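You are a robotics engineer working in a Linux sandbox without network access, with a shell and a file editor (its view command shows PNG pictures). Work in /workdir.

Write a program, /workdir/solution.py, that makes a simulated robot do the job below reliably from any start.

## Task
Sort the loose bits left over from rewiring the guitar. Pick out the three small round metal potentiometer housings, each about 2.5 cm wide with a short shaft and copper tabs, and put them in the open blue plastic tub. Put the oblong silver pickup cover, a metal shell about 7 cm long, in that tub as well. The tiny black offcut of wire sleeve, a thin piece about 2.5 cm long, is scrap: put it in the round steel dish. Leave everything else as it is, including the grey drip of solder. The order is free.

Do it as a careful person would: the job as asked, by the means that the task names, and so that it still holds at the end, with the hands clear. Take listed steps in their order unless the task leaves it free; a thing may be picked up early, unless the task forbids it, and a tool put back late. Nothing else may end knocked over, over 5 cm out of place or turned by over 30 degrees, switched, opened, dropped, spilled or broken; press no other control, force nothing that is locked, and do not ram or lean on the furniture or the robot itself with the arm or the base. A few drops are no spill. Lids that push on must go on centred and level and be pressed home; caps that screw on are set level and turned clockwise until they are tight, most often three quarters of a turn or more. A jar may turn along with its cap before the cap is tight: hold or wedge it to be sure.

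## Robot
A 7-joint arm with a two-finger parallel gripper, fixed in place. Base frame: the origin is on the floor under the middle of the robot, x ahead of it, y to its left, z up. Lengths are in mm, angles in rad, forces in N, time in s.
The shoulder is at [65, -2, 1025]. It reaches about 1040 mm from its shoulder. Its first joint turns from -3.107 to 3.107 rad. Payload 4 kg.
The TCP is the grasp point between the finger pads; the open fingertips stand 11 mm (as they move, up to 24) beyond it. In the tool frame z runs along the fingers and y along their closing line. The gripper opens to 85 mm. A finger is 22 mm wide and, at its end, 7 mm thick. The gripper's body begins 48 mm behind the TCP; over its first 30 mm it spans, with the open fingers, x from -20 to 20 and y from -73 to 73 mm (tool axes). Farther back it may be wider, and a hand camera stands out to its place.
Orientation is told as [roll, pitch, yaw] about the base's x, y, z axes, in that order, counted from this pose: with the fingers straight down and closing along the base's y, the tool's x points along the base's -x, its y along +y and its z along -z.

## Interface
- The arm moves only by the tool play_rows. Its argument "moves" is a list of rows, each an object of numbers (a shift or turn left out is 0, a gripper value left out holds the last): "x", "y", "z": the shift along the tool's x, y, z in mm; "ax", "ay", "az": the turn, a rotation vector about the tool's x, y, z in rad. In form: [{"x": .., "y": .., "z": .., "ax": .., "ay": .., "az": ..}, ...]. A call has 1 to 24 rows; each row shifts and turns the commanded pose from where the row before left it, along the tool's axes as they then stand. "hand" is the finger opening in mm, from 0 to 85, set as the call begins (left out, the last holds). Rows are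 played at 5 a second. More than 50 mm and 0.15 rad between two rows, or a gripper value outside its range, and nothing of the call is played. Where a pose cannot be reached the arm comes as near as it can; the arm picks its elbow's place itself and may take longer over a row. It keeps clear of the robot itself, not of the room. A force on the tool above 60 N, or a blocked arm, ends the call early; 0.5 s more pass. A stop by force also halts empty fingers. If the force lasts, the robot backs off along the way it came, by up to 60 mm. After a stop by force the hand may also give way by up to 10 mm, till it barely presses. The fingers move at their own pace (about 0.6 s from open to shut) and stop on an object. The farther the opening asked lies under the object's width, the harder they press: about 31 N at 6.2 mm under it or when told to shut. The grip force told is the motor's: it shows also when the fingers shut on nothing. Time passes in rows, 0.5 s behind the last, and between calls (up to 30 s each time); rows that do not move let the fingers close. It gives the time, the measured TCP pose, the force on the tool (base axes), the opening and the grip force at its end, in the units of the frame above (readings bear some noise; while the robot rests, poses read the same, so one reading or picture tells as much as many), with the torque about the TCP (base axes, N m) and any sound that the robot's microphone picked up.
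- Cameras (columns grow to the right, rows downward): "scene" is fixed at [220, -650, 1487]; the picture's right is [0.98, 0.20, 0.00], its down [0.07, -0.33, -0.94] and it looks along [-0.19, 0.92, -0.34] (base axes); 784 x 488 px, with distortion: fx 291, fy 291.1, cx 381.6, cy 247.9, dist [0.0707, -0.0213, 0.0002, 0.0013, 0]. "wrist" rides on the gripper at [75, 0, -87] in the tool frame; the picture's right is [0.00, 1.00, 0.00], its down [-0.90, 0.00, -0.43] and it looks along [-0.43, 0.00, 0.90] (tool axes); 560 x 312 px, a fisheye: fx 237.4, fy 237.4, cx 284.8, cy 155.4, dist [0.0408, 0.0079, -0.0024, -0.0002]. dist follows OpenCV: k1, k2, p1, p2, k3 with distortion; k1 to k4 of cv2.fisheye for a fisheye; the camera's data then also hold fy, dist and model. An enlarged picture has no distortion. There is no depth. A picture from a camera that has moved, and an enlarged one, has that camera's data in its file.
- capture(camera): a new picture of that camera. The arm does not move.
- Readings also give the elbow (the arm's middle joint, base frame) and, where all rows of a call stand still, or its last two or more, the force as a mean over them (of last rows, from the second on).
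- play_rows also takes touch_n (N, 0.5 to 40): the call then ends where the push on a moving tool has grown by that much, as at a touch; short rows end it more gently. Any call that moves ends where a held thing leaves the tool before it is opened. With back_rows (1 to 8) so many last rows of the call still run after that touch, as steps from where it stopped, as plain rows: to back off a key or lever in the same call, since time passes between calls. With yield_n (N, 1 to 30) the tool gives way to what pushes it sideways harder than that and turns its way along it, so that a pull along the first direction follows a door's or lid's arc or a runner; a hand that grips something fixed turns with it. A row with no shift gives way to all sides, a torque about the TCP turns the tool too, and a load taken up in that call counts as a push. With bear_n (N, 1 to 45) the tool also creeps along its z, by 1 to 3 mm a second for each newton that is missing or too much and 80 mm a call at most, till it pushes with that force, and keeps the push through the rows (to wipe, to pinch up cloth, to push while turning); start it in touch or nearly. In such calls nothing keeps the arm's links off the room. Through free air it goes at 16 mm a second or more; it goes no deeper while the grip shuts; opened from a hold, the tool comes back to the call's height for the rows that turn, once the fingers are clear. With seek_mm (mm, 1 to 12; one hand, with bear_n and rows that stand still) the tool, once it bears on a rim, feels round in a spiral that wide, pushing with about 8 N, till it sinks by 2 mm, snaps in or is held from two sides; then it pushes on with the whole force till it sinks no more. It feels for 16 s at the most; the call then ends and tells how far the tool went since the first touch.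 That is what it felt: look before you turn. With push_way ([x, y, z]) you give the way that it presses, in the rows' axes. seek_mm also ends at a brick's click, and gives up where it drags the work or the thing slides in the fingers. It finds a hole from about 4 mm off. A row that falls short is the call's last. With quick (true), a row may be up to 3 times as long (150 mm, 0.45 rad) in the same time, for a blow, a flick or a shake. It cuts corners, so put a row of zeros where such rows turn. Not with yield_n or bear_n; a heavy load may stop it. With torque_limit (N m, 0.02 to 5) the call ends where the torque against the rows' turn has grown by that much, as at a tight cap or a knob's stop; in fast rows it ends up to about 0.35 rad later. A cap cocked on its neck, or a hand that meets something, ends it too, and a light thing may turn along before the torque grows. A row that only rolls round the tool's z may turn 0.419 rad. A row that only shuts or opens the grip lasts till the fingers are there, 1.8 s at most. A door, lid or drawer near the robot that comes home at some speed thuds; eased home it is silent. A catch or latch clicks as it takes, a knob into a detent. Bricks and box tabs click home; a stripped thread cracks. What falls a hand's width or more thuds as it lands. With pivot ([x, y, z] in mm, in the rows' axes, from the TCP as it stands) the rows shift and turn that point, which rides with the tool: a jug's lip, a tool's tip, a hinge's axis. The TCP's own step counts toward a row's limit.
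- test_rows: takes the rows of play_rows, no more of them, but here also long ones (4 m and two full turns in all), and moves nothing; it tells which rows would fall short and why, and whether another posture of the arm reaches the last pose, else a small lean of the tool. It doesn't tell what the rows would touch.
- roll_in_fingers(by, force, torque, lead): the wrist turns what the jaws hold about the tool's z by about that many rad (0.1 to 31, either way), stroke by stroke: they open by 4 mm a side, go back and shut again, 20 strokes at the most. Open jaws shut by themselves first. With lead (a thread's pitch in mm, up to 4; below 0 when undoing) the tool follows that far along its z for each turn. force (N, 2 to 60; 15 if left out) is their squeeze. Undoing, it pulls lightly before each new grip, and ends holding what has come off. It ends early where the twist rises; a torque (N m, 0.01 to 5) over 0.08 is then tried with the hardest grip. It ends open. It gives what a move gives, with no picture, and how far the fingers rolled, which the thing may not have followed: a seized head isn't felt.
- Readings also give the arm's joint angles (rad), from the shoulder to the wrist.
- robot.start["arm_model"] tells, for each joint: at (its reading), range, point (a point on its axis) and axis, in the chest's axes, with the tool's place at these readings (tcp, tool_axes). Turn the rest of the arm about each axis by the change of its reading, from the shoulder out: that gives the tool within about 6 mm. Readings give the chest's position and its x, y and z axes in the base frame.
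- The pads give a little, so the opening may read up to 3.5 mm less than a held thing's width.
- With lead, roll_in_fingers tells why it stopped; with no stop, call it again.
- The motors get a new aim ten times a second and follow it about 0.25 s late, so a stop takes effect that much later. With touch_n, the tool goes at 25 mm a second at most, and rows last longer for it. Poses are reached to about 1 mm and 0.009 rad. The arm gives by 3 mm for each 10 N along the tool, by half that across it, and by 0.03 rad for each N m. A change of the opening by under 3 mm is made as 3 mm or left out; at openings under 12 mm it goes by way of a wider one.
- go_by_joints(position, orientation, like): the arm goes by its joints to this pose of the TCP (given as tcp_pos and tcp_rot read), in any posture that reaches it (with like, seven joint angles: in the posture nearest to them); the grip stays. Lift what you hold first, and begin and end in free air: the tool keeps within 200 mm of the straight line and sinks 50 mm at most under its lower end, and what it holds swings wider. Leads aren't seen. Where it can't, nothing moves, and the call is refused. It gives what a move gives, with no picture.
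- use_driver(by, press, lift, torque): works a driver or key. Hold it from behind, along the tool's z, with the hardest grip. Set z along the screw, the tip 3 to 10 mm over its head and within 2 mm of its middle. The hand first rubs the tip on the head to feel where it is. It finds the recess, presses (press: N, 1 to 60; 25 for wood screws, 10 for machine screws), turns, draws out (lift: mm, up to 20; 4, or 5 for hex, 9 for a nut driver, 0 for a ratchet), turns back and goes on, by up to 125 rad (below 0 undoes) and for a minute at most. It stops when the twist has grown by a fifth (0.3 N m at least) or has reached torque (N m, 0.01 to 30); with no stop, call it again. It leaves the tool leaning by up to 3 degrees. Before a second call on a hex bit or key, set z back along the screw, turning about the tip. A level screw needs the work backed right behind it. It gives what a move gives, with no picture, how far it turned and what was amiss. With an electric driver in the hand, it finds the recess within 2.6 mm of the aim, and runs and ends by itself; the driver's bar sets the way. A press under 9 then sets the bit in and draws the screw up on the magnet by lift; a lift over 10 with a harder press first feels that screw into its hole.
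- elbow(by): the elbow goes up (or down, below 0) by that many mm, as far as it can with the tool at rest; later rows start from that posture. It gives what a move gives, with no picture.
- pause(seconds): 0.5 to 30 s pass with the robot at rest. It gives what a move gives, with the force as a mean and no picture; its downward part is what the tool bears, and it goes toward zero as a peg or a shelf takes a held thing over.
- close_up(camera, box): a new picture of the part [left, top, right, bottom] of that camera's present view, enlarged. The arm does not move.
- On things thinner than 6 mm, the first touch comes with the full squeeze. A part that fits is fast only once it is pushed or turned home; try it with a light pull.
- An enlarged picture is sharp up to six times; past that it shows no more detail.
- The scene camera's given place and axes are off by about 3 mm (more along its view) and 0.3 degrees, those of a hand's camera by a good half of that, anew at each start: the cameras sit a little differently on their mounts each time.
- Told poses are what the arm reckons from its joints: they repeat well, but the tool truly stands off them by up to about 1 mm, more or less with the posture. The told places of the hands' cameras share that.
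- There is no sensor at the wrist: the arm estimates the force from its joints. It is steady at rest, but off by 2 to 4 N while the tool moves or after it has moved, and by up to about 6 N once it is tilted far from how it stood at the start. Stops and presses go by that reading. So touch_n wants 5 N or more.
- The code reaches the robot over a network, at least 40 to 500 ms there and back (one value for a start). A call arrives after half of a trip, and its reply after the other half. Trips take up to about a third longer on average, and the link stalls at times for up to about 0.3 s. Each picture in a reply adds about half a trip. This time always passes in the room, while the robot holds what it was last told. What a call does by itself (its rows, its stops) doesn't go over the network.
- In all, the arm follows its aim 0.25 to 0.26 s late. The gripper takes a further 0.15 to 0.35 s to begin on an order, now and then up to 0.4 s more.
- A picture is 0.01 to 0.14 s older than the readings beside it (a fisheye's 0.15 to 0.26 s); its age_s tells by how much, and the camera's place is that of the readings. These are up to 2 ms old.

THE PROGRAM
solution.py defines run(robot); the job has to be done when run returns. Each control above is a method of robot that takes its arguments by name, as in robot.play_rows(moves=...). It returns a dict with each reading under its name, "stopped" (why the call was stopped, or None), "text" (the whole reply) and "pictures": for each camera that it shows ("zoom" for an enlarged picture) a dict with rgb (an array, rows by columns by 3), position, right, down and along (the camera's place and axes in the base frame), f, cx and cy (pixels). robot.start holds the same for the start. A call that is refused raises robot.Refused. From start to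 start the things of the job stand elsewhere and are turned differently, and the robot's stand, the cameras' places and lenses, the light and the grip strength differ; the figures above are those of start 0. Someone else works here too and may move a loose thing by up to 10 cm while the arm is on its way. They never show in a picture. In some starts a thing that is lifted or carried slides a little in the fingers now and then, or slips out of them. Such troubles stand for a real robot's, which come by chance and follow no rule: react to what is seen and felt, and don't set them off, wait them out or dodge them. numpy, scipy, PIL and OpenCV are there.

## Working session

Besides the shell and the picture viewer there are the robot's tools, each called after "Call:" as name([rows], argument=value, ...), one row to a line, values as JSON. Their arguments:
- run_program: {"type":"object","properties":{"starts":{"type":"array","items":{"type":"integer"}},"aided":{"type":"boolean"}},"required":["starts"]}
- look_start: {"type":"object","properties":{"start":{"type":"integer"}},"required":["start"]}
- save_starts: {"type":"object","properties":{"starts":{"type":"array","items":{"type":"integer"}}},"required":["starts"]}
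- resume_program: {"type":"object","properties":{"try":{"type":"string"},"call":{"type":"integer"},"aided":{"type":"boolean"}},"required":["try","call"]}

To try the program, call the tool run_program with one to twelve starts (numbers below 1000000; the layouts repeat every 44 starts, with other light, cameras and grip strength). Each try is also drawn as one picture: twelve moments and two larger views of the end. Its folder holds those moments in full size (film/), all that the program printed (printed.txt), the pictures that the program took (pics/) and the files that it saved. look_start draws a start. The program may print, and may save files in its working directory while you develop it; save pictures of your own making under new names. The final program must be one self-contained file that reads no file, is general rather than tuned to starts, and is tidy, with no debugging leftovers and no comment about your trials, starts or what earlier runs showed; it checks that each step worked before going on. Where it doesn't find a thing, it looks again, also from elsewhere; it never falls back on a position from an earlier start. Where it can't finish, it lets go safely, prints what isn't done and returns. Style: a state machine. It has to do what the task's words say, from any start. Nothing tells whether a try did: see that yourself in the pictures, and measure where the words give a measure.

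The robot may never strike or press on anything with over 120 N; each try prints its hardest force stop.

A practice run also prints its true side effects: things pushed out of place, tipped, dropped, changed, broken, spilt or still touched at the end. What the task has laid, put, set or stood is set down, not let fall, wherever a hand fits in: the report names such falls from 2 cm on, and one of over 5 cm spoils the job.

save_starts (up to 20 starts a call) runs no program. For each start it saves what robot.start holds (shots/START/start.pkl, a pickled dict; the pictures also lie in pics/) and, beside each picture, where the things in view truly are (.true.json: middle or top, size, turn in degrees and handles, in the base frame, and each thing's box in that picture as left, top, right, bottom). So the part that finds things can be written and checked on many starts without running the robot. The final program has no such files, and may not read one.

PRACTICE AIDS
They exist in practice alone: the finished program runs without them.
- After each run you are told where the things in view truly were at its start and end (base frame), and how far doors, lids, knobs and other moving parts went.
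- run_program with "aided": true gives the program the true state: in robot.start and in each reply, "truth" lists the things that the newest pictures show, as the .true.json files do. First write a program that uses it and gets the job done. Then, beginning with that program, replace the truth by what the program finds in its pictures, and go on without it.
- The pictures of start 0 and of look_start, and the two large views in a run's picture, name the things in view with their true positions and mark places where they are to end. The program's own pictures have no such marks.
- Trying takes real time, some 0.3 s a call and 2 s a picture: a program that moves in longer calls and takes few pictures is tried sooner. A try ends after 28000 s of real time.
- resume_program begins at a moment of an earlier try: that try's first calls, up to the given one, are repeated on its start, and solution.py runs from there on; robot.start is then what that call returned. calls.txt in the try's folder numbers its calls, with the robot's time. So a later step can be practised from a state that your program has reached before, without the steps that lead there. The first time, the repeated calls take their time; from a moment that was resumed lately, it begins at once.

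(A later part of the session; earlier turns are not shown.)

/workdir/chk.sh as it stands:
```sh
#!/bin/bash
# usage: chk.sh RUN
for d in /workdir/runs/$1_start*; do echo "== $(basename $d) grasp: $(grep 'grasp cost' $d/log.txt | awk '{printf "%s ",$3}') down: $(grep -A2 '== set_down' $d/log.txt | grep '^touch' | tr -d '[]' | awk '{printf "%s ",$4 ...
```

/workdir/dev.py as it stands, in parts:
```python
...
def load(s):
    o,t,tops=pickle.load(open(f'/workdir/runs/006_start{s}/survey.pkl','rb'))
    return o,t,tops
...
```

Call:
run_program(starts=[4,6,7,9,10,11,13,14,17,18])

```text
start 4: the program ran to its end; ended at 344 s after 213 calls; force stops 0; side effects: none; picture: runs/013_start4/film.png
truly, at the start (base frame, mm): spare pot middle [723.0, 232.0, 770.0], turned 102.0 degrees; parts tub middle [330.0, 570.0, 782.0], turned -90.0 degrees; spare pot middle [515.0, 314.0, 770.0], turned 158.0 degrees; spare pot middle [665.0, 133.0, 770.0], turned 176.0 degrees; pickup cover middle [671.0, 213.0, 767.0], turned 87.0 degrees; steel parts dish middle [350.0, 300.0, 781.0], turned 180.0 degrees; dry tip sponge middle [464.0, 62.0, 811.0], turned 169.0 degrees; extension socket middle [368.0, 115.0, 783.0], turned -10.0 degrees; soldering iron middle [447.0, -28.0, 835.0], turned -11.0 degrees; soldering iron plug middle [360.0, 71.0, 783.0], turned -10.0 degrees; soldering stand middle [449.0, -14.0, 804.0], turned 169.0 degrees; soldering iron cord middle [497.0, -2.0, 767.0]; marker pen cap middle [284.0, -31.0, 767.0], turned -172.0 degrees; drill chuck middle [768.0, 367.0, 958.0], turned to 0.0 degrees (shut 0.0, open 360.0); angled jack plug middle [443.0, 426.0, 766.0], turned 85.0 degrees; drill clutch ring middle [768.0, 399.0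, 958.0], turned to 0.0 degrees (shut 0.0, open 180.0)
truly, at the end (base frame, mm): spare pot middle [307.0, 536.0, 774.0], turned 72.0 degrees; parts tub middle [330.0, 570.0, 782.0], turned -90.0 degrees; spare pot middle [331.0, 561.0, 774.0], turned -179.0 degrees; spare pot middle [351.0, 534.0, 774.0], turned 93.0 degrees; pickup cover middle [333.0, 597.0, 771.0], turned 1.0 degrees; sleeve offcut middle [355.0, 298.0, 776.0], turned 30.0 degrees; steel parts dish middle [350.0, 300.0, 781.0], turned -180.0 degrees; dry tip sponge middle [464.0, 62.0, 811.0], turned 169.0 degrees; soldering iron middle [447.0, -28.0, 835.0], turned -11.0 degrees; extension socket middle [368.0, 115.0, 783.0], turned -10.0 degrees; soldering iron plug middle [360.0, 71.0, 783.0], turned -10.0 degrees; soldering stand middle [449.0, -14.0, 804.0], turned 169.0 degrees; soldering iron cord middle [497.0, -2.0, 767.0]; marker pen cap middle [284.0, -31.0, 767.0], turned -172.0 degrees; marker pen middle [290.0, -77.0, 766.0], turned -172.0 degrees; drill chuck middle [768.0, 367.0, 958.0], turned to 0.0 degrees (shut 0.0, open 360.0)
truly, parts that move: drill chuck turns from 0 (shut) to 360 (open) degrees: 0 at the start, 0 to 0 on the way, 0 at the end; drill clutch ring turns from 0 (shut) to 180 (open) degrees: 0 at the start, 0 to 0 on the way, 0 at the end; drill trigger slides from 0 (shut) to 7 (open) mm: -0 at the start, -0 to -0 on the way, -0 at the end; drill direction switch slides from -4 (shut) to 4 (open) mm: -4 at the start, -4 to -4 on the way, -4 at the end; drill battery release latch turns from 0 (shut) to 12 (open) degrees: -0 at the start, -0 to -0 on the way, -0 at the end; sixth string tuning peg turns from 0 (shut) to 360 (open) degrees: 0 at the start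, 0 to 0 on the way, 0 at the end; fifth string tuning peg turns from 0 (shut) to 360 (open) degrees: 0 at the start, 0 to 0 on the way, 0 at the end; fourth string tuning peg turns from 0 (shut) to 360 (open) degrees: 0 at the start, 0 to 0 on the way, 0 at the end
Done: the pots and the cover are in the tub, the offcut is in the dish.

start 6: the program ran to its end; ended at 360 s after 227 calls; force stops 0; side effects: none; picture: runs/013_start6/film.png
truly, at the start (base frame, mm): spare pot middle [665.0, 261.0, 770.0], turned -52.0 degrees; parts tub middle [330.0, 520.0, 782.0], turned -90.0 degrees; spare pot middle [454.0, 222.0, 770.0], turned -111.0 degrees; spare pot middle [538.0, 249.0, 770.0], turned 14.0 degrees; pickup cover middle [601.0, 212.0, 767.0], turned 69.0 degrees; sleeve offcut middle [734.0, 172.0, 762.0], turned 131.0 degrees; steel parts dish middle [350.0, 250.0, 781.0], turned 180.0 degrees; dry tip sponge middle [464.0, 11.0, 811.0], turned 169.0 degrees; extension socket middle [368.0, 65.0, 783.0], turned -10.0 degrees; soldering iron switch middle [442.0, -103.0, 846.0], slid to 0.0 (shut 0.0, open 8.0); soldering iron plug middle [360.0, 20.0, 783.0], turned -10.0 degrees; soldering iron middle [446.0, -78.0, 835.0], turned -11.0 degrees; soldering stand middle [449.0, -64.0, 804.0], turned 169.0 degrees; soldering iron cord middle [497.0, -52.0, 767.0]; drill chuck middle [768.0, 317.0, 958.0], turned to 0.0 degrees (shut 0.0, open 360.0); drill clutch ring middle [768.0, 349.0, 958.0], turned to 0.0 degrees (shut 0.0, open 180.0)
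truly, at the end (base frame, mm): spare pot middle [312.0, 490.0, 774.0], turned -92.0 degrees; parts tub middle [330.0, 520.0, 782.0], turned -90.0 degrees; spare pot middle [328.0, 522.0, 774.0], turned -1.0 degrees; spare pot middle [348.0, 489.0, 774.0], turned 90.0 degrees; pickup cover middle [329.0, 554.0, 771.0], turned 0.0 degrees; sleeve offcut middle [350.0, 250.0, 776.0], turned 165.0 degrees; steel parts dish middle [350.0, 250.0, 781.0], turned 180.0 degrees; dry tip sponge middle [464.0, 11.0, 811.0], turned 169.0 degrees; extension socket middle [368.0, 65.0, 783.0], turned -10.0 degrees; soldering iron switch middle [442.0, -103.0, 846.0], slid to 0.0 (shut 0.0, open 8.0); soldering iron plug middle [360.0, 20.0, 783.0], turned -10.0 degrees; soldering iron middle [446.0, -78.0, 835.0], turned -11.0 degrees; soldering stand middle [449.0, -64.0, 804.0], turned 169.0 degrees; soldering iron cord middle [497.0, -52.0, 767.0]; marker pen cap middle [284.0, -81.0, 767.0], turned -172.0 degrees; angled jack plug middle [443.0, 376.0, 766.0], turned 85.0 degrees
truly, parts that move: soldering iron switch slides from 0 (shut) to 8 (open) mm: 0 at the start, 0 to 0 on the way, 0 at the end; drill chuck turns from 0 (shut) to 360 (open) degrees: 0 at the start, 0 to 0 on the way, 0 at the end; drill clutch ring turns from 0 (shut) to 180 (open) degrees: 0 at the start, 0 to 0 on the way, 0 at the end; drill trigger slides from 0 (shut) to 7 (open) mm: -0 at the start, -0 to -0 on the way, -0 at the end; drill battery release latch turns from 0 (shut) to 12 (open) degrees: -0 at the start, -0 to -0 on the way, -0 at the end; tuner power key slides from 0 (shut) to 2 (open) mm: -0 at the start, -0 to -0 on the way, -0 at the end; sixth string tuning peg turns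 from 0 (shut) to 360 (open) degrees: 0 at the start, 0 to 0 on the way, 0 at the end; fifth string tuning peg turns from 0 (shut) to 360 (open) degrees: 0 at the start, 0 to 0 on the way, 0 at the end
Done: the pots and the cover are in the tub, the offcut is in the dish.

start 7: the program ran to its end; ended at 401 s after 259 calls; force stops 0; side effects: none; picture: runs/013_start7/film.png
truly, at the start (base frame, mm): spare pot middle [697.0, 321.0, 770.0], turned 86.0 degrees; parts tub middle [330.0, 570.0, 782.0], turned -90.0 degrees; spare pot middle [458.0, 299.0, 770.0], turned -105.0 degrees; spare pot middle [647.0, 255.0, 770.0], turned 53.0 degrees; pickup cover middle [738.0, 225.0, 767.0], turned 105.0 degrees; steel parts dish middle [350.0, 300.0, 781.0], turned 180.0 degrees; angled jack plug middle [443.0, 426.0, 766.0], turned 85.0 degrees; extension socket middle [368.0, 115.0, 783.0], turned -10.0 degrees; extension lead middle [194.0, 305.0, 1494.0]; soldering iron plug middle [360.0, 71.0, 783.0], turned -10.0 degrees; small pick bag middle [503.0, 528.0, 769.0], turned 175.0 degrees; dry tip sponge middle [464.0, 62.0, 811.0], turned 169.0 degrees
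truly, at the end (base frame, mm): spare pot middle [342.0, 536.0, 774.0], turned 72.0 degrees; parts tub middle [330.0, 570.0, 782.0], turned -90.0 degrees; spare pot middle [350.0, 575.0, 774.0], turned 81.0 degrees; spare pot middle [315.0, 537.0, 774.0], turned -57.0 degrees; pickup cover middle [326.0, 598.0, 771.0], turned -126.0 degrees; sleeve offcut middle [347.0, 313.0, 776.0], turned 175.0 degrees; steel parts dish middle [350.0, 300.0, 781.0], turned 180.0 degrees; dry tip sponge middle [464.0, 62.0, 811.0], turned 169.0 degrees; soldering iron middle [447.0, -28.0, 835.0], turned -11.0 degrees; extension socket middle [361.0, 117.0, 783.0], turned -8.0 degrees; soldering iron plug middle [355.0, 72.0, 783.0], turned -8.0 degrees; soldering stand middle [449.0, -14.0, 804.0], turned 169.0 degrees; soldering iron cord middle [497.0, -2.0, 767.0]; marker pen cap middle [284.0, -31.0, 767.0], turned -172.0 degrees; marker pen middle [290.0, -77.0, 766.0], turned -172.0 degrees; drill chuck middle [768.0, 367.0, 958.0], turned to 0.0 degrees (shut 0.0, open 360.0)
truly, parts that move: drill chuck turns from 0 (shut) to 360 (open) degrees: 0 at the start, 0 to 0 on the way, 0 at the end; drill clutch ring turns from 0 (shut) to 180 (open) degrees: 0 at the start, 0 to 0 on the way, 0 at the end; drill trigger slides from 0 (shut) to 7 (open) mm: -0 at the start, -0 to -0 on the way, -0 at the end; drill battery release latch turns from 0 (shut) to 12 (open) degrees: -0 at the start, -0 to -0 on the way, -0 at the end; drill direction switch slides from -4 (shut) to 4 (open) mm: -4 at the start, -4 to -4 on the way, -4 at the end; sixth string tuning peg turns from 0 (shut) to 360 (open) degrees: 0 at the start, 0 to 0 on the way, 0 at the end; fifth string tuning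 peg turns from 0 (shut) to 360 (open) degrees: 0 at the start, 0 to 0 on the way, 0 at the end; fourth string tuning peg turns from 0 (shut) to 360 (open) degrees: 0 at the start, 0 to 0 on the way, 0 at the end
Done: the pots and the cover are in the tub, the offcut is in the dish.

start 9: the program ran to its end; ended at 385 s after 236 calls; force stops 0; side effects: none; picture: runs/013_start9/film.png
truly, at the start (base frame, mm): spare pot middle [552.0, 352.0, 770.0], turned 5.0 degrees; parts tub middle [330.0, 620.0, 782.0], turned -90.0 degrees; spare pot middle [485.0, 346.0, 770.0], turned -49.0 degrees; spare pot middle [600.0, 342.0, 770.0], turned -126.0 degrees; pickup cover middle [705.0, 300.0, 767.0], turned -36.0 degrees; steel parts dish middle [350.0, 350.0, 781.0], turned 180.0 degrees; dry tip sponge middle [464.0, 111.0, 811.0], turned 169.0 degrees; extension socket middle [368.0, 165.0, 783.0], turned -10.0 degrees; soldering iron plug middle [360.0, 120.0, 783.0], turned -10.0 degrees; soldering iron middle [447.0, 22.0, 835.0], turned -11.0 degrees; soldering stand middle [449.0, 36.0, 804.0], turned 169.0 degrees; soldering iron cord middle [497.0, 48.0, 767.0]; angled jack plug middle [443.0, 476.0, 766.0], turned 85.0 degrees; extension lead middle [195.0, 355.0, 1494.0]; marker pen cap middle [284.0, 19.0, 767.0], turned -172.0 degrees; drill chuck middle [768.0, 417.0, 958.0], turned to 0.0 degrees (shut 0.0, open 360.0)
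truly, at the end (base frame, mm): spare pot middle [308.0, 653.0, 774.0], turned 72.0 degrees; parts tub middle [330.0, 619.0, 782.0], turned -90.0 degrees; spare pot middle [331.0, 621.0, 774.0], turned 2.0 degrees; spare pot middle [352.0, 652.0, 774.0], turned -81.0 degrees; pickup cover middle [329.0, 588.0, 771.0], turned 0.0 degrees; sleeve offcut middle [337.0, 352.0, 776.0], turned 165.0 degrees; steel parts dish middle [350.0, 350.0, 781.0], turned 180.0 degrees; soldering iron middle [447.0, 22.0, 835.0], turned -11.0 degrees; dry tip sponge middle [464.0, 111.0, 811.0], turned 169.0 degrees; soldering stand middle [449.0, 36.0, 804.0], turned 169.0 degrees; soldering iron plug middle [360.0, 120.0, 783.0], turned -10.0 degrees; extension socket middle [368.0, 165.0, 783.0], turned -10.0 degrees; soldering iron cord middle [497.0, 48.0, 767.0]; marker pen cap middle [284.0, 19.0, 767.0], turned -172.0 degrees; marker pen middle [290.0, -27.0, 766.0], turned -172.0 degrees; wiring jig middle [640.0, -160.0, 777.0], turned 180.0 degrees
truly, parts that move: drill chuck turns from 0 (shut) to 360 (open) degrees: 0 at the start, 0 to 0 on the way, 0 at the end; soldering iron switch slides from 0 (shut) to 8 (open) mm: 0 at the start, 0 to 0 on the way, 0 at the end; drill clutch ring turns from 0 (shut) to 180 (open) degrees: 0 at the start, 0 to 0 on the way, 0 at the end; drill trigger slides from 0 (shut) to 7 (open) mm: -0 at the start, -0 to -0 on the way, -0 at the end; drill battery release latch turns from 0 (shut) to 12 (open) degrees: -0 at the start, -0 to -0 on the way, -0 at the end; drill direction switch slides from -4 (shut) to 4 (open) mm: -4 at the start, -4 to -4 on the way, -4 at the end; sixth string tuning peg turns from 0 (shut) to 360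 (open) degrees: 0 at the start, 0 to 0 on the way, 0 at the end; fifth string tuning peg turns from 0 (shut) to 360 (open) degrees: 0 at the start, 0 to 0 on the way, 0 at the end
Done: the pots and the cover are in the tub, the offcut is in the dish.

start 10: the program ran to its end; ended at 493 s after 285 calls; force stops 0; side effects: extension cord was pushed out of place; extension cord is still touched; picture: runs/013_start10/film.png
truly, at the start (base frame, mm): spare pot middle [666.0, 310.0, 770.0], turned -132.0 degrees; parts tub middle [330.0, 570.0, 782.0], turned -90.0 degrees; spare pot middle [681.0, 256.0, 770.0], turned 108.0 degrees; spare pot middle [590.0, 250.0, 770.0], turned -10.0 degrees; pickup cover middle [757.0, 242.0, 767.0], turned -57.0 degrees; sleeve offcut middle [810.0, 209.0, 762.0], turned -100.0 degrees; steel parts dish middle [350.0, 300.0, 781.0], turned 180.0 degrees; angled jack plug middle [443.0, 426.0, 766.0], turned 85.0 degrees; extension socket middle [368.0, 115.0, 783.0], turned -10.0 degrees; soldering iron plug middle [360.0, 70.0, 783.0], turned -10.0 degrees; dry tip sponge middle [464.0, 61.0, 811.0], turned 169.0 degrees; small pick bag middle [503.0, 528.0, 769.0], turned 175.0 degrees; guitar lead middle [547.0, 533.0, 764.0]; soldering iron middle [447.0, -28.0, 835.0], turned -11.0 degrees; soldering stand middle [449.0, -14.0, 804.0], turned 169.0 degrees; marker pen cap middle [284.0, -31.0, 767.0], turned -172.0 degrees
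truly, at the end (base frame, mm): spare pot middle [329.0, 567.0, 780.0], turned -14.0 degrees; parts tub middle [330.0, 568.0, 782.0], turned -90.0 degrees; spare pot middle [313.0, 599.0, 774.0], turned -76.0 degrees; spare pot middle [355.0, 601.0, 774.0], turned -90.0 degrees; pickup cover middle [331.0, 540.0, 771.0], turned 1.0 degrees; sleeve offcut middle [350.0, 322.0, 776.0], turned -89.0 degrees; steel parts dish middle [350.0, 300.0, 781.0], turned 180.0 degrees; dry tip sponge middle [464.0, 61.0, 811.0], turned 169.0 degrees; soldering iron middle [447.0, -28.0, 835.0], turned -11.0 degrees; soldering stand middle [449.0, -14.0, 804.0], turned 169.0 degrees; soldering iron cord middle [495.0, 0.0, 767.0]; soldering iron plug middle [297.0, 75.0, 783.0], turned 13.0 degrees; extension socket middle [286.0, 119.0, 783.0], turned 13.0 degrees; marker pen cap middle [284.0, -31.0, 767.0], turned -172.0 degrees; marker pen middle [290.0, -77.0, 766.0], turned -172.0 degrees; drill chuck middle [768.0, 367.0, 958.0], turned to 0.0 degrees (shut 0.0, open 360.0)
truly, parts that move: drill chuck turns from 0 (shut) to 360 (open) degrees: 0 at the start, 0 to 0 on the way, 0 at the end; soldering iron switch slides from 0 (shut) to 8 (open) mm: 0 at the start, 0 to 0 on the way, 0 at the end; drill clutch ring turns from 0 (shut) to 180 (open) degrees: 0 at the start, 0 to 0 on the way, 0 at the end; drill trigger slides from 0 (shut) to 7 (open) mm: -0 at the start, -0 to -0 on the way, -0 at the end; drill battery release latch turns from 0 (shut) to 12 (open) degrees: -0 at the start, -0 to -0 on the way, -0 at the end; drill direction switch slides from -4 (shut) to 4 (open) mm: -4 at the start, -4 to -4 on the way, -4 at the end; sixth string tuning peg turns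 from 0 (shut) to 360 (open) degrees: 0 at the start, 0 to 0 on the way, 0 at the end; fifth string tuning peg turns from 0 (shut) to 360 (open) degrees: 0 at the start, 0 to 0 on the way, 0 at the end
Done: the pots and the cover are in the tub, the offcut is in the dish.

start 11: the program ran to its end; ended at 701 s after 383 calls; force stops 0; side effects: none; picture: runs/013_start11/film.png
truly, at the start (base frame, mm): spare pot middle [530.0, 360.0, 770.0], turned 180.0 degrees; parts tub middle [330.0, 620.0, 782.0], turned -90.0 degrees; spare pot middle [455.0, 295.0, 770.0], turned -44.0 degrees; spare pot middle [651.0, 226.0, 770.0], turned 141.0 degrees; pickup cover middle [747.0, 255.0, 767.0], turned -90.0 degrees; steel parts dish middle [350.0, 350.0, 781.0], turned 180.0 degrees; dry tip sponge middle [464.0, 111.0, 811.0], turned 169.0 degrees; extension socket middle [368.0, 165.0, 783.0], turned -10.0 degrees; soldering iron middle [447.0, 22.0, 835.0], turned -11.0 degrees; soldering iron plug middle [360.0, 120.0, 783.0], turned -10.0 degrees; soldering stand middle [449.0, 36.0, 804.0], turned 169.0 degrees; soldering iron cord middle [497.0, 48.0, 767.0]; marker pen cap middle [284.0, 19.0, 767.0], turned -172.0 degrees; marker pen middle [290.0, -27.0, 766.0], turned -172.0 degrees; angled jack plug middle [443.0, 476.0, 766.0], turned 85.0 degrees
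truly, at the end (base frame, mm): spare pot middle [355.0, 588.0, 774.0], turned -92.0 degrees; parts tub middle [330.0, 620.0, 782.0], turned -90.0 degrees; spare pot middle [349.0, 653.0, 774.0], turned -82.0 degrees; spare pot middle [307.0, 585.0, 774.0], turned 107.0 degrees; pickup cover middle [825.0, 272.0, 767.0], turned -92.0 degrees; sleeve offcut middle [349.0, 374.0, 776.0], turned 90.0 degrees; steel parts dish middle [350.0, 350.0, 781.0], turned 180.0 degrees; soldering iron middle [447.0, 22.0, 835.0], turned -11.0 degrees; dry tip sponge middle [464.0, 111.0, 811.0], turned 169.0 degrees; soldering stand middle [449.0, 36.0, 804.0], turned 169.0 degrees; soldering iron plug middle [360.0, 120.0, 783.0], turned -10.0 degrees; extension socket middle [368.0, 165.0, 783.0], turned -10.0 degrees; soldering iron cord middle [497.0, 48.0, 767.0]; marker pen cap middle [284.0, 19.0, 767.0], turned -172.0 degrees; marker pen middle [290.0, -27.0, 766.0], turned -172.0 degrees; wiring jig middle [640.0, -160.0, 777.0], turned 180.0 degrees
truly, parts that move: drill chuck turns from 0 (shut) to 360 (open) degrees: 0 at the start, 0 to 0 on the way, 0 at the end; soldering iron switch slides from 0 (shut) to 8 (open) mm: 0 at the start, 0 to 0 on the way, 0 at the end; drill clutch ring turns from 0 (shut) to 180 (open) degrees: 0 at the start, 0 to 0 on the way, 0 at the end; drill trigger slides from 0 (shut) to 7 (open) mm: -0 at the start, -0 to -0 on the way, -0 at the end; drill battery release latch turns from 0 (shut) to 12 (open) degrees: -0 at the start, -0 to -0 on the way, -0 at the end; drill direction switch slides from -4 (shut) to 4 (open) mm: -4 at the start, -4 to -4 on the way, -4 at the end; sixth string tuning peg turns from 0 (shut) to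 360 (open) degrees: 0 at the start, 0 to 0 on the way, 0 at the end; fifth string tuning peg turns from 0 (shut) to 360 (open) degrees: 0 at the start, 0 to 0 on the way, 0 at the end
Not done: 1 of 1 pickup cover(s) not seen in the tub.

start 13: the program ran to its end; ended at 355 s after 229 calls; force stops 0; side effects: none; picture: runs/013_start13/film.png
truly, at the start (base frame, mm): spare pot middle [534.0, 313.0, 770.0], turned -38.0 degrees; parts tub middle [380.0, 620.0, 782.0], turned -90.0 degrees; spare pot middle [718.0, 287.0, 770.0], turned -14.0 degrees; spare pot middle [829.0, 307.0, 770.0], turned -70.0 degrees; pickup cover middle [837.0, 245.0, 767.0], turned -166.0 degrees; steel parts dish middle [400.0, 350.0, 781.0], turned 180.0 degrees; dry tip sponge middle [514.0, 111.0, 811.0], turned 169.0 degrees; soldering iron middle [497.0, 22.0, 835.0], turned -11.0 degrees; extension socket middle [418.0, 165.0, 783.0], turned -10.0 degrees; soldering iron plug middle [410.0, 120.0, 783.0], turned -10.0 degrees; soldering stand middle [499.0, 36.0, 804.0], turned 169.0 degrees; soldering iron cord middle [547.0, 48.0, 767.0]; marker pen cap middle [334.0, 19.0, 767.0], turned -172.0 degrees; marker pen middle [340.0, -27.0, 766.0], turned -172.0 degrees; angled jack plug middle [493.0, 476.0, 766.0], turned 85.0 degrees; drill chuck middle [818.0, 416.0, 958.0], turned to 0.0 degrees (shut 0.0, open 360.0)
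truly, at the end (base frame, mm): spare pot middle [401.0, 654.0, 774.0], turned -73.0 degrees; parts tub middle [380.0, 620.0, 782.0], turned -90.0 degrees; spare pot middle [361.0, 653.0, 774.0], turned -72.0 degrees; spare pot middle [383.0, 621.0, 774.0], turned -47.0 degrees; pickup cover middle [383.0, 591.0, 771.0], turned 180.0 degrees; sleeve offcut middle [408.0, 351.0, 776.0], turned -15.0 degrees; steel parts dish middle [400.0, 350.0, 781.0], turned 180.0 degrees; soldering iron middle [497.0, 22.0, 835.0], turned -11.0 degrees; dry tip sponge middle [514.0, 111.0, 811.0], turned 169.0 degrees; soldering iron plug middle [410.0, 120.0, 783.0], turned -10.0 degrees; extension socket middle [418.0, 165.0, 783.0], turned -10.0 degrees; soldering stand middle [499.0, 36.0, 804.0], turned 169.0 degrees; soldering iron cord middle [547.0, 48.0, 767.0]; marker pen cap middle [334.0, 19.0, 767.0], turned -172.0 degrees; marker pen middle [340.0, -27.0, 766.0], turned -172.0 degrees
truly, parts that move: drill chuck turns from 0 (shut) to 360 (open) degrees: 0 at the start, 0 to 0 on the way, 0 at the end; soldering iron switch slides from 0 (shut) to 8 (open) mm: 0 at the start, 0 to 0 on the way, 0 at the end; drill clutch ring turns from 0 (shut) to 180 (open) degrees: 0 at the start, 0 to 0 on the way, 0 at the end; drill trigger slides from 0 (shut) to 7 (open) mm: -0 at the start, -0 to -0 on the way, -0 at the end; drill battery release latch turns from 0 (shut) to 12 (open) degrees: -0 at the start, -0 to -0 on the way, -0 at the end; drill direction switch slides from -4 (shut) to 4 (open) mm: -4 at the start, -4 to -4 on the way, -4 at the end; sixth string tuning peg turns from 0 (shut) to 360 (open) degrees: 0 at the start, 0 to 0 on the way, 0 at the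 end; fifth string tuning peg turns from 0 (shut) to 360 (open) degrees: 0 at the start, 0 to 0 on the way, 0 at the end
Done: the pots and the cover are in the tub, the offcut is in the dish.

start 14: the program ran to its end; ended at 359 s after 218 calls; force stops 0; side effects: none; picture: runs/013_start14/film.png
truly, at the start (base frame, mm): spare pot middle [659.0, 123.0, 770.0], turned 54.0 degrees; parts tub middle [330.0, 570.0, 782.0], turned -90.0 degrees; spare pot middle [641.0, 288.0, 770.0], turned 72.0 degrees; spare pot middle [699.0, 260.0, 770.0], turned -101.0 degrees; pickup cover middle [782.0, 245.0, 767.0], turned -67.0 degrees; steel parts dish middle [350.0, 300.0, 781.0], turned 180.0 degrees; soldering iron switch middle [442.0, -53.0, 846.0], slid to 0.0 (shut 0.0, open 8.0); dry tip sponge middle [464.0, 61.0, 811.0], turned 169.0 degrees; soldering iron middle [447.0, -28.0, 835.0], turned -11.0 degrees; soldering stand middle [449.0, -14.0, 804.0], turned 169.0 degrees; soldering iron plug middle [360.0, 70.0, 783.0], turned -10.0 degrees; extension socket middle [368.0, 115.0, 783.0], turned -10.0 degrees; soldering iron cord middle [497.0, -2.0, 767.0]; marker pen cap middle [284.0, -31.0, 767.0], turned -172.0 degrees; marker pen middle [290.0, -77.0, 766.0], turned -172.0 degrees
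truly, at the end (base frame, mm): spare pot middle [349.0, 605.0, 774.0], turned 124.0 degrees; parts tub middle [330.0, 570.0, 782.0], turned -90.0 degrees; spare pot middle [342.0, 538.0, 774.0], turned 44.0 degrees; spare pot middle [317.0, 529.0, 774.0], turned -62.0 degrees; pickup cover middle [322.0, 583.0, 771.0], turned -55.0 degrees; sleeve offcut middle [361.0, 308.0, 776.0], turned 61.0 degrees; steel parts dish middle [350.0, 300.0, 781.0], turned 180.0 degrees; dry tip sponge middle [464.0, 61.0, 811.0], turned 169.0 degrees; soldering iron switch middle [442.0, -53.0, 846.0], slid to 0.0 (shut 0.0, open 8.0); soldering iron middle [447.0, -28.0, 835.0], turned -11.0 degrees; extension socket middle [368.0, 115.0, 783.0], turned -10.0 degrees; soldering iron plug middle [360.0, 70.0, 783.0], turned -10.0 degrees; soldering stand middle [449.0, -14.0, 804.0], turned 169.0 degrees; soldering iron cord middle [497.0, -2.0, 767.0]; marker pen cap middle [284.0, -31.0, 767.0], turned -172.0 degrees; marker pen middle [290.0, -77.0, 766.0], turned -172.0 degrees
truly, parts that move: soldering iron switch slides from 0 (shut) to 8 (open) mm: 0 at the start, 0 to 0 on the way, 0 at the end; drill chuck turns from 0 (shut) to 360 (open) degrees: 0 at the start, 0 to 0 on the way, 0 at the end; drill clutch ring turns from 0 (shut) to 180 (open) degrees: 0 at the start, 0 to 0 on the way, 0 at the end; drill trigger slides from 0 (shut) to 7 (open) mm: -0 at the start, -0 to -0 on the way, -0 at the end; drill battery release latch turns from 0 (shut) to 12 (open) degrees: -0 at the start, -0 to -0 on the way, -0 at the end; drill direction switch slides from -4 (shut) to 4 (open) mm: -4 at the start, -4 to -4 on the way, -4 at the end; sixth string tuning peg turns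 from 0 (shut) to 360 (open) degrees: 0 at the start, 0 to 0 on the way, 0 at the end; fifth string tuning peg turns from 0 (shut) to 360 (open) degrees: 0 at the start, 0 to 0 on the way, 0 at the end
Done: the pots and the cover are in the tub, the offcut is in the dish.

start 17: the program ran to its end; ended at 366 s after 218 calls; force stops 0; side effects: none; picture: runs/013_start17/film.png
truly, at the start (base frame, mm): spare pot middle [690.0, 179.0, 770.0], turned -75.0 degrees; parts tub middle [330.0, 520.0, 782.0], turned -90.0 degrees; spare pot middle [662.0, 226.0, 770.0], turned 9.0 degrees; spare pot middle [509.0, 244.0, 770.0], turned -89.0 degrees; pickup cover middle [600.0, 250.0, 767.0], turned -100.0 degrees; steel parts dish middle [350.0, 250.0, 781.0], turned 180.0 degrees; dry tip sponge middle [464.0, 11.0, 811.0], turned 169.0 degrees; extension socket middle [368.0, 65.0, 783.0], turned -10.0 degrees; soldering iron plug middle [360.0, 20.0, 783.0], turned -10.0 degrees; angled jack plug middle [443.0, 376.0, 766.0], turned 85.0 degrees; soldering iron middle [446.0, -78.0, 835.0], turned -11.0 degrees; drill chuck middle [768.0, 317.0, 958.0], turned to 0.0 degrees (shut 0.0, open 360.0); soldering stand middle [449.0, -64.0, 804.0], turned 169.0 degrees; drill clutch ring middle [768.0, 349.0, 958.0], turned to 0.0 degrees (shut 0.0, open 180.0); soldering iron cord middle [497.0, -52.0, 767.0]; drill trigger middle [767.0, 383.0, 911.0], slid to -0.0 (shut 0.0, open 7.0)
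truly, at the end (base frame, mm): spare pot middle [355.0, 549.0, 774.0], turned -86.0 degrees; parts tub middle [330.0, 520.0, 782.0], turned -90.0 degrees; spare pot middle [312.0, 553.0, 774.0], turned 106.0 degrees; spare pot middle [331.0, 528.0, 774.0], turned 4.0 degrees; pickup cover middle [332.0, 493.0, 771.0], turned 180.0 degrees; sleeve offcut middle [355.0, 259.0, 776.0], turned 60.0 degrees; steel parts dish middle [350.0, 250.0, 781.0], turned 180.0 degrees; dry tip sponge middle [464.0, 11.0, 811.0], turned 169.0 degrees; extension socket middle [368.0, 65.0, 783.0], turned -10.0 degrees; soldering iron plug middle [360.0, 20.0, 783.0], turned -10.0 degrees; soldering iron middle [446.0, -78.0, 835.0], turned -11.0 degrees; soldering stand middle [449.0, -64.0, 804.0], turned 169.0 degrees; soldering iron cord middle [497.0, -52.0, 767.0]; marker pen cap middle [284.0, -81.0, 767.0], turned -172.0 degrees; angled jack plug middle [443.0, 376.0, 766.0], turned 85.0 degrees; drill chuck middle [768.0, 317.0, 958.0], turned to 0.0 degrees (shut 0.0, open 360.0)
truly, parts that move: drill chuck turns from 0 (shut) to 360 (open) degrees: 0 at the start, 0 to 0 on the way, 0 at the end; drill clutch ring turns from 0 (shut) to 180 (open) degrees: 0 at the start, 0 to 0 on the way, 0 at the end; drill trigger slides from 0 (shut) to 7 (open) mm: -0 at the start, -0 to -0 on the way, -0 at the end; soldering iron switch slides from 0 (shut) to 8 (open) mm: 0 at the start, 0 to 0 on the way, 0 at the end; drill battery release latch turns from 0 (shut) to 12 (open) degrees: -0 at the start, -0 to -0 on the way, -0 at the end; tuner power key slides from 0 (shut) to 2 (open) mm: -0 at the start, -0 to -0 on the way, -0 at the end; sixth string tuning peg turns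 from 0 (shut) to 360 (open) degrees: 0 at the start, 0 to 0 on the way, 0 at the end; drill direction switch slides from -4 (shut) to 4 (open) mm: -4 at the start, -4 to -4 on the way, -4 at the end
Done: the pots and the cover are in the tub, the offcut is in the dish.

start 18: the program ran to its end; ended at 370 s after 225 calls; force stops 0; side effects: none; picture: runs/013_start18/film.png
truly, at the start (base frame, mm): spare pot middle [472.0, 307.0, 770.0], turned 162.0 degrees; parts tub middle [330.0, 570.0, 782.0], turned -90.0 degrees; spare pot middle [633.0, 251.0, 770.0], turned 104.0 degrees; spare pot middle [517.0, 270.0, 770.0], turned 77.0 degrees; pickup cover middle [757.0, 246.0, 767.0], turned 116.0 degrees; steel parts dish middle [350.0, 300.0, 781.0], turned 180.0 degrees; soldering iron switch middle [442.0, -53.0, 846.0], slid to 0.0 (shut 0.0, open 8.0); soldering iron middle [447.0, -28.0, 835.0], turned -11.0 degrees; dry tip sponge middle [464.0, 61.0, 811.0], turned 169.0 degrees; soldering stand middle [449.0, -14.0, 804.0], turned 169.0 degrees; soldering iron cord middle [497.0, -2.0, 767.0]; soldering iron plug middle [360.0, 70.0, 783.0], turned -10.0 degrees; extension socket middle [368.0, 115.0, 783.0], turned -10.0 degrees; marker pen cap middle [284.0, -31.0, 767.0], turned -172.0 degrees; marker pen middle [290.0, -77.0, 766.0], turned -172.0 degrees; wiring jig middle [640.0, -210.0, 777.0], turned 180.0 degrees
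truly, at the end (base frame, mm): spare pot middle [332.0, 571.0, 774.0], turned -136.0 degrees; parts tub middle [330.0, 570.0, 782.0], turned -90.0 degrees; spare pot middle [311.0, 606.0, 774.0], turned 88.0 degrees; spare pot middle [346.0, 604.0, 774.0], turned 68.0 degrees; pickup cover middle [332.0, 540.0, 771.0], turned 180.0 degrees; sleeve offcut middle [345.0, 324.0, 776.0], turned -165.0 degrees; steel parts dish middle [350.0, 300.0, 781.0], turned 180.0 degrees; dry tip sponge middle [464.0, 61.0, 811.0], turned 169.0 degrees; soldering iron middle [447.0, -28.0, 835.0], turned -11.0 degrees; extension socket middle [368.0, 115.0, 783.0], turned -10.0 degrees; soldering iron plug middle [360.0, 70.0, 783.0], turned -10.0 degrees; soldering stand middle [449.0, -14.0, 804.0], turned 169.0 degrees; soldering iron cord middle [497.0, -2.0, 767.0]; marker pen cap middle [284.0, -31.0, 767.0], turned -172.0 degrees; marker pen middle [290.0, -77.0, 766.0], turned -172.0 degrees; drill chuck middle [768.0, 367.0, 958.0], turned to 0.0 degrees (shut 0.0, open 360.0)
truly, parts that move: soldering iron switch slides from 0 (shut) to 8 (open) mm: 0 at the start, 0 to 0 on the way, 0 at the end; drill chuck turns from 0 (shut) to 360 (open) degrees: 0 at the start, 0 to 0 on the way, 0 at the end; drill clutch ring turns from 0 (shut) to 180 (open) degrees: 0 at the start, 0 to 0 on the way, 0 at the end; drill trigger slides from 0 (shut) to 7 (open) mm: -0 at the start, -0 to -0 on the way, -0 at the end; drill battery release latch turns from 0 (shut) to 12 (open) degrees: -0 at the start, -0 to -0 on the way, -0 at the end; drill direction switch slides from -4 (shut) to 4 (open) mm: -4 at the start, -4 to -4 on the way, -4 at the end; sixth string tuning peg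 turns from 0 (shut) to 360 (open) degrees: 0 at the start, 0 to 0 on the way, 0 at the end; fifth string tuning peg turns from 0 (shut) to 360 (open) degrees: 0 at the start, 0 to 0 on the way, 0 at the end
Done: the pots and the cover are in the tub, the offcut is in the dish.
```

```bash
cd /workdir && sed -i "s/STOP|FAILED/STOP|NO TOUCH|FAILED/" chk.sh && ./chk.sh 013 130
```

```text
== 013_start10 grasp: 16.4 2.2 0.3 0.3 4.9 3.7 6.2 4.7  down: -0.27 -0.45 -0.58 8.77 0.3 
STOP stopped in row 4: the held thing left the tool; the commande [524.8  320.8  833.4   -2.11   0.06   0.14] [ 55.94 -71.36  -4.5
SLIP [524.8 320.8 833.4  -2.1   0.1   0.1]
FAILED PICK
STOP stopped in row 5: the held thing left the tool; the commande [882.7  199.6  820.2   -2.23   0.47   0.59] [-0.43 -0.49 -1.01 -
SLIP [882.7 199.6 820.2  -2.2   0.5   0.6]
contents [([-27.0, -0.0], 2073), ([30.0, 19.0], 496), ([32.0, -23.0], 482)] [1, 3, 1]
== 013_start11 grasp: 1.4 33.5 33.6 0.6 0.3 1.5 9.4  down: -2.14 -0.93 -0.82 -0.29 
FAILED LOOK
== put_back 239.2 33
== put_back 425.5 45
contents [([35.0, -19.0], 505), ([34.0, 21.0], 497), ([-31.0, 16.0], 472)] [0, 3, 1]
== 013_start13 grasp: 2.0 1.0 0.3 5.5 0.3 0.3  down: -0.35 -0.83 -0.54 -0.52 0.19 
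FAILED PICK
contents [([-24.0, -2.0], 2395), ([31.0, 23.0], 505), ([32.0, -17.0], 494)] [1, 3, 1]
== 013_start14 grasp: 30.8 3.5 0.3 1.8 1.1  down: -0.03 0.26 0.41 -2.04 -0.03 
contents [([-44.0, 16.0], 511), ([-35.0, -14.0], 506), ([12.0, 8.0], 1804), ([36.0, -21.0], 494)] [1, 3, 1]
== 013_start17 grasp: 0.5 1.2 2.3 0.3 0.3  down: 0.87 -0.95 -0.48 7.93 0.15 
contents [([-22.0, -2.0], 2517), ([29.0, -21.0], 515), ([34.0, 16.0], 515)] [1, 3, 1]
== 013_start18 grasp: 21.2 0.5 0.3 2.3 18.4  down: 0.86 -2.72 -0.57 -0.41 -0.31 
contents [([-32.0, -2.0], 1880), ([2.0, 1.0], 514), ([32.0, -19.0], 488), ([35.0, 15.0], 497)] [1, 3, 1]
== 013_start4 grasp: 0.5 2.5 0.3 0.3 2.1  down: -0.87 2.6 -1.26 -0.26 -0.44 
contents [([-36.0, 20.0], 523), ([-37.0, -24.0], 527), ([19.0, -2.0], 2411)] [1, 3, 1]
== 013_start6 grasp: 0.3 3.2 0.3 0.3 5.8  down: 1.4 -1.07 -0.76 -0.04 0.68 
contents [([-31.0, 21.0], 518), ([-32.0, -21.0], 510), ([-2.0, 3.0], 502), ([33.0, 1.0], 1792)] [1, 3, 1]
== 013_start7 grasp: 3.5 57.5 64.0 6.5 0.7 0.3 7.3  down: -0.34 -2.35 -1.56 3.02 -0.09 
FAILED LOOK
FAILED LOOK
contents [([-36.0, 17.0], 517), ([-36.0, -16.0], 518), ([27.0, 3.0], 1816), ([4.0, -24.0], 511)] [1, 3, 1]
== 013_start9 grasp: 6.8 0.8 0.3 0.3 8.0 4.1  down: -3.35 -0.67 -1.55 -0.2 -0.67 
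STOP stopped in row 7: the held thing left the tool; the commande [428.6  333.7  842.4   -2.17   0.26   0.38] [ 0.39 -0.04  0.36 -
SLIP [428.6 333.7 842.4  -2.2   0.3   0.4]
contents [([-24.0, 1.0], 2385), ([33.0, 18.0], 480), ([32.0, -19.0], 480)] [1, 3, 1]
```

```bash
cd /workdir && grep -vE '^elbow|^track' runs/013_start11/log.txt | cut -c1-190 | sed 's/stopped in row.*//' | sed -n 6,48p; python3 -c "
import pickle,numpy as np,glob
np.set_printoptions(suppress=True,precision=2,linewidth=200)
for s in range(44):
    try: st=pickle.load(open(f'shots/{s}/start.pkl','rb'))
    except Exception: continue
    print(s,st['tcp_pos'],st['tcp_rot'],st['joint angles'],st['elbow'])
"; head -8 runs/013_start10/calls.txt
```

```text
seen potent [([648.9, 226.8], [0.1, 0.2, 0.2, 0.2], 1), ([528.4, 360.7], [0.0, 0.1, 0.1], 1), ([455.0, 295.1], [0.1, 0.2, 0.3], 1), ([639.3, -170.5], [0.1], 0)]
seen sleeve [([703.5, 376.1], [0.2, 0.3, 0.5], 0)]
== choose 45.1 18
== inspect 45.1 18
path cost 2.4 [[732.2, 227.7, 1054.4, -2.0, 0.2, 0.4]]
path cost 0.4 [[652.0, 227.9, 1053.9, -2.0, 0.2, 0.4]]
seen pickup [([745.6, 255.2], [0.1, 0.1], -5)]
== approach 64.9 20
grasp cost 1.4 264
path cost 1.5 [[745.6, 226.6, 841.2, -1.6, -0.0, 0.4]]
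grasp [745.6 255.2] [745.58 250.39 780.72  -1.57  -0.     0.38] 0.375 42
near []
FAILED LOOK
== choose 69.1 21
== inspect 69.1 21
path cost 1.3 [[732.9, 226.6, 1054.4, -2.0, 0.2, 0.4]]
path cost 0.4 [[653.2, 226.6, 1054.5, -2.0, 0.2, 0.4]]
seen pickup [([821.5, 269.0], [0.1, 0.1], -4)]
== approach 75.1 23
grasp cost 33.5 1320
path cost 2.3 [[644.4, 166.0, 1054.4, -2.0, 0.2, 0.4], [775.3, 265.6, 823.9, -3.2, 0.8, 0.0]]
grasp [821.5 269. ] [819.77 268.35 776.5   -3.19   0.75   0.05] 0.75 79
near [([820.9, 268.8], 0.04)]
== pick 87.8 24
touch [ 0.74  0.34  3.2   0.   -0.   -0.  ] [-2.2, -0.3, 0.3] 
shut 66.8 22.7 [-2.0, -2.0, -0.8] [-0.3 -1.2  7.8 -0.  -0.   0. ]
== carry 100.5 24
set-down cost 32.2
path cost 3.9 [[561.6, 363.0, 850.1, -3.2, 0.8, 0.1], [328.8, 620.1, 850.1, -0.5, -0.6, 0.5]]
== carry 127.4 25
set-down cost 32.1
path cost 1.3 [[342.5, 631.7, 850.1, -0.5, -0.6, 0.5], [356.8, 643.1, 850.1, -2.1, 0.5, 0.6]]
path cost 33.3 [[311.7, 565.2, 869.9, -2.1, 0.5, 0.6]]
== carry 148.8 27
set-down cost 31.9
path cost 15.1 [[389.7, 671.2, 869.9, -1.3, -0.0, 0.5], [326.8, 617.1, 850.1, -0.5, -0.6, 0.5]]
== carry 169.7 28
set-down cost 32.2
path cost 1.4 [[341.2, 630.2, 850.1, -0.5, -0.6, 0.5], [355.8, 643.1, 850.1, -2.1, 0.5, 0.6]]
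path cost 33.2 [[309.9, 566.0, 869.5, -2.1, 0.5, 0.6]]
== carry 192.2 30
set-down cost 31.9
path cost 15.8 [[389.2, 671.7, 869.5, -1.3, -0.0, 0.5], [328.8, 617.1, 850.1, -0.5, -0.6, 0.5]]
0 [251.4, 410.5, 1054.1] [0.0, 0.0, 0.0] [1.105, 0.349, -0.038, 1.401, 0.014, 1.389, 1.998] [129.0, 126.1, 1419.9]
1 [396.1, 232.8, 1118.6] [0.0, 0.0, -0.002] [0.424, 0.239, -0.239, 1.36, 0.056, 1.552, 2.482] [152.0, 35.1, 1434.1]
2 [459.7, 137.6, 1022.6] [0.0, 0.0, 0.0] [-0.274, 0.431, -0.89, 1.56, 0.342, 1.316, 2.484] [222.8, -54.0, 1408.9]
3 [198.6, 414.6, 1051.2] [0.0, 0.0, 0.0] [1.227, 0.314, -0.024, 1.463, 0.009, 1.365, 1.888] [109.0, 119.9, 1425.0]
4 [433.9, 153.0, 1121.5] [0.001, 0.0, -0.004] [-0.113, 0.279, -0.691, 1.354, 0.175, 1.569, 2.581] [171.0, -19.9, 1429.8]
5 [280.6, 313.1, 1097.0] [0.002, 0.003, -0.002] [0.908, 0.171, -0.054, 1.506, 0.005, 1.466, 2.18] [108.1, 53.0, 1440.1]
6 [452.7, 135.3, 1100.7] [0.002, 0.0, -0.002] [-0.297, 0.372, -0.935, 1.377, 0.297, 1.538, 2.525] [199.8, -51.1, 1419.1]
7 [257.0, 356.9, 1079.3] [0.0, 0.0, 0.0] [1.025, 0.232, -0.051, 1.484, 0.012, 1.424, 2.068] [114.9, 80.0, 1434.0]
8 [437.7, -8.1, 1064.0] [0.0, -0.002, -0.002] [2.126, -0.717, 1.372, 1.644, 0.703, 1.644, 2.389] [211.9, -226.1, 1346.3]
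9 [393.2, 245.0, 1125.7] [0.0, 0.0, -0.002] [0.543, 0.243, -0.12, 1.325, 0.03, 1.576, 2.482] [149.1, 47.0, 1433.1]
10 [317.0, 307.9, 1061.2] [0.0, 0.002, -0.003] [0.86, 0.225, -0.014, 1.553, 0.002, 1.365, 2.265] [125.0, 66.9, 1435.0]
11 [409.4, 174.1, 1098.9] [0.0, 0.0, -0.002] [-0.093, 0.255, -0.728, 1.463, 0.168, 1.489, 2.508] [161.3, -16.1, 1433.0]
12 [458.6, -34.4, 1093.3] [0.0, 0.002, -0.003] [2.147, -0.749, 1.367, 1.494, 0.745, 1.766, 2.464] [221.9, -230.1, 1338.2]
13 [484.2, 135.1, 1064.0] [0.0, 0.0, -0.002] [-0.225, 0.442, -0.836, 1.384, 0.325, 1.457, 2.541] [228.9, -46.9, 1407.1]
14 [455.1, 62.6, 1079.5] [0.0, 0.0, 0.0] [-0.6, 0.4, -1.115, 1.482, 0.358, 1.482, 2.627] [185.8, -96.9, 1415.1]
15 [415.4, -167.1, 1094.9] [0.0, 0.0, 0.002] [0.038, 0.204, 0.609, 1.503, -0.117, 1.471, -2.567] [149.2, -3.0, 1436.0]
16 [394.7, 183.9, 1051.7] [0.0, 0.0, 0.0] [-0.009, 0.241, -0.641, 1.618, 0.147, 1.333, 2.487] [156.0, -7.1, 1433.9]
17 [419.9, 186.8, 1105.8] [0.0, 0.0, -0.001] [0.094, 0.26, -0.517, 1.401, 0.127, 1.515, 2.538] [165.1, 3.9, 1432.2]
18 [510.5, 6.0, 1059.1] [0.0, -0.002, 0.0] [-0.639, 0.564, -1.133, 1.375, 0.506, 1.511, 2.683] [231.0, -138.1, 1383.7]
19 [195.6, 321.1, 1100.6] [0.0, 0.0, 0.0] [1.162, 0.087, -0.005, 1.592, 0.0, 1.463, 1.974] [78.9, 31.1, 1444.1]
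20 [296.0, 373.5, 1021.1] [0.0, -0.002, -0.002] [1.005, 0.34, 0.002, 1.524, 0.0, 1.276, 2.136] [140.0, 116.0, 1421.0]
21 [442.4, 124.6, 1028.6] [0.0, 0.002, -0.002] [-0.424, 0.436, -1.079, 1.606, 0.393, 1.339, 2.433] [213.8, -79.1, 1408.2]
22 [429.1, 164.1, 1088.9] [0.0, 0.004, -0.002] [0.028, 0.262, -0.517, 1.454, 0.127, 1.463, 2.597] [166.1, -3.1, 1431.9]
23 [426.3, 14.2, 1069.2] [0.009, 0.002, -0.005] [2.138, -0.681, 1.363, 1.66, 0.658, 1.627, 2.351] [209.0, -213.9, 1356.2]
24 [438.0, -140.0, 1074.3] [-0.002, 0.0, 0.0] [-0.037, 0.225, 0.412, 1.524, -0.089, 1.412, -2.688] [155.9, -8.9, 1434.1]
25 [479.9, -71.7, 1050.9] [0.0, 0.0, 0.0] [0.295, 0.314, 0.646, 1.52, -0.192, 1.372, -2.775] [190.0, 31.9, 1424.0]
26 [458.8, 251.7, 1027.9] [0.0, 0.0, -0.001] [0.33, 0.435, -0.36, 1.391, 0.152, 1.344, 2.449] [228.0, 50.9, 1407.0]
27 [450.3, -93.3, 1034.3] [0.0, 0.0, 0.0] [0.29, 0.267, 0.688, 1.639, -0.176, 1.299, -2.714] [171.9, 26.1, 1429.8]
28 [459.8, 11.3, 1068.1] [0.0, -0.002, -0.002] [-0.822, 0.724, -1.642, 1.511, 0.726, 1.662, 2.375] [237.0, -209.0, 1344.1]
30 [388.2, 245.9, 1121.9] [0.0, 0.002, 0.0] [0.559, 0.236, -0.108, 1.346, 0.024, 1.564, 2.477] [144.9, 47.1, 1433.9]
31 [312.5, 337.3, 1050.4] [0.0, 0.0, -0.002] [0.906, 0.278, -0.026, 1.517, 0.007, 1.347, 2.208] [135.0, 86.9, 1430.1]
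32 [282.1, 363.0, 1101.9] [0.002, 0.0, 0.0] [1.033, 0.267, 0.021, 1.365, -0.007, 1.51, 2.129] [122.2, 93.0, 1431.0]
33 [416.2, 243.6, 1089.6] [0.0, 0.0, -0.002] [0.41, 0.3, -0.265, 1.372, 0.079, 1.48, 2.47] [174.8, 44.0, 1426.7]
1 1.6 s play_rows
2 4.8 s play_rows
3 13.7 s go_by_joints
4 16.1 s elbow
5 17.4 s play_rows
6 17.6 s capture
7 19.1 s play_rows
8 19.3 s capture
```

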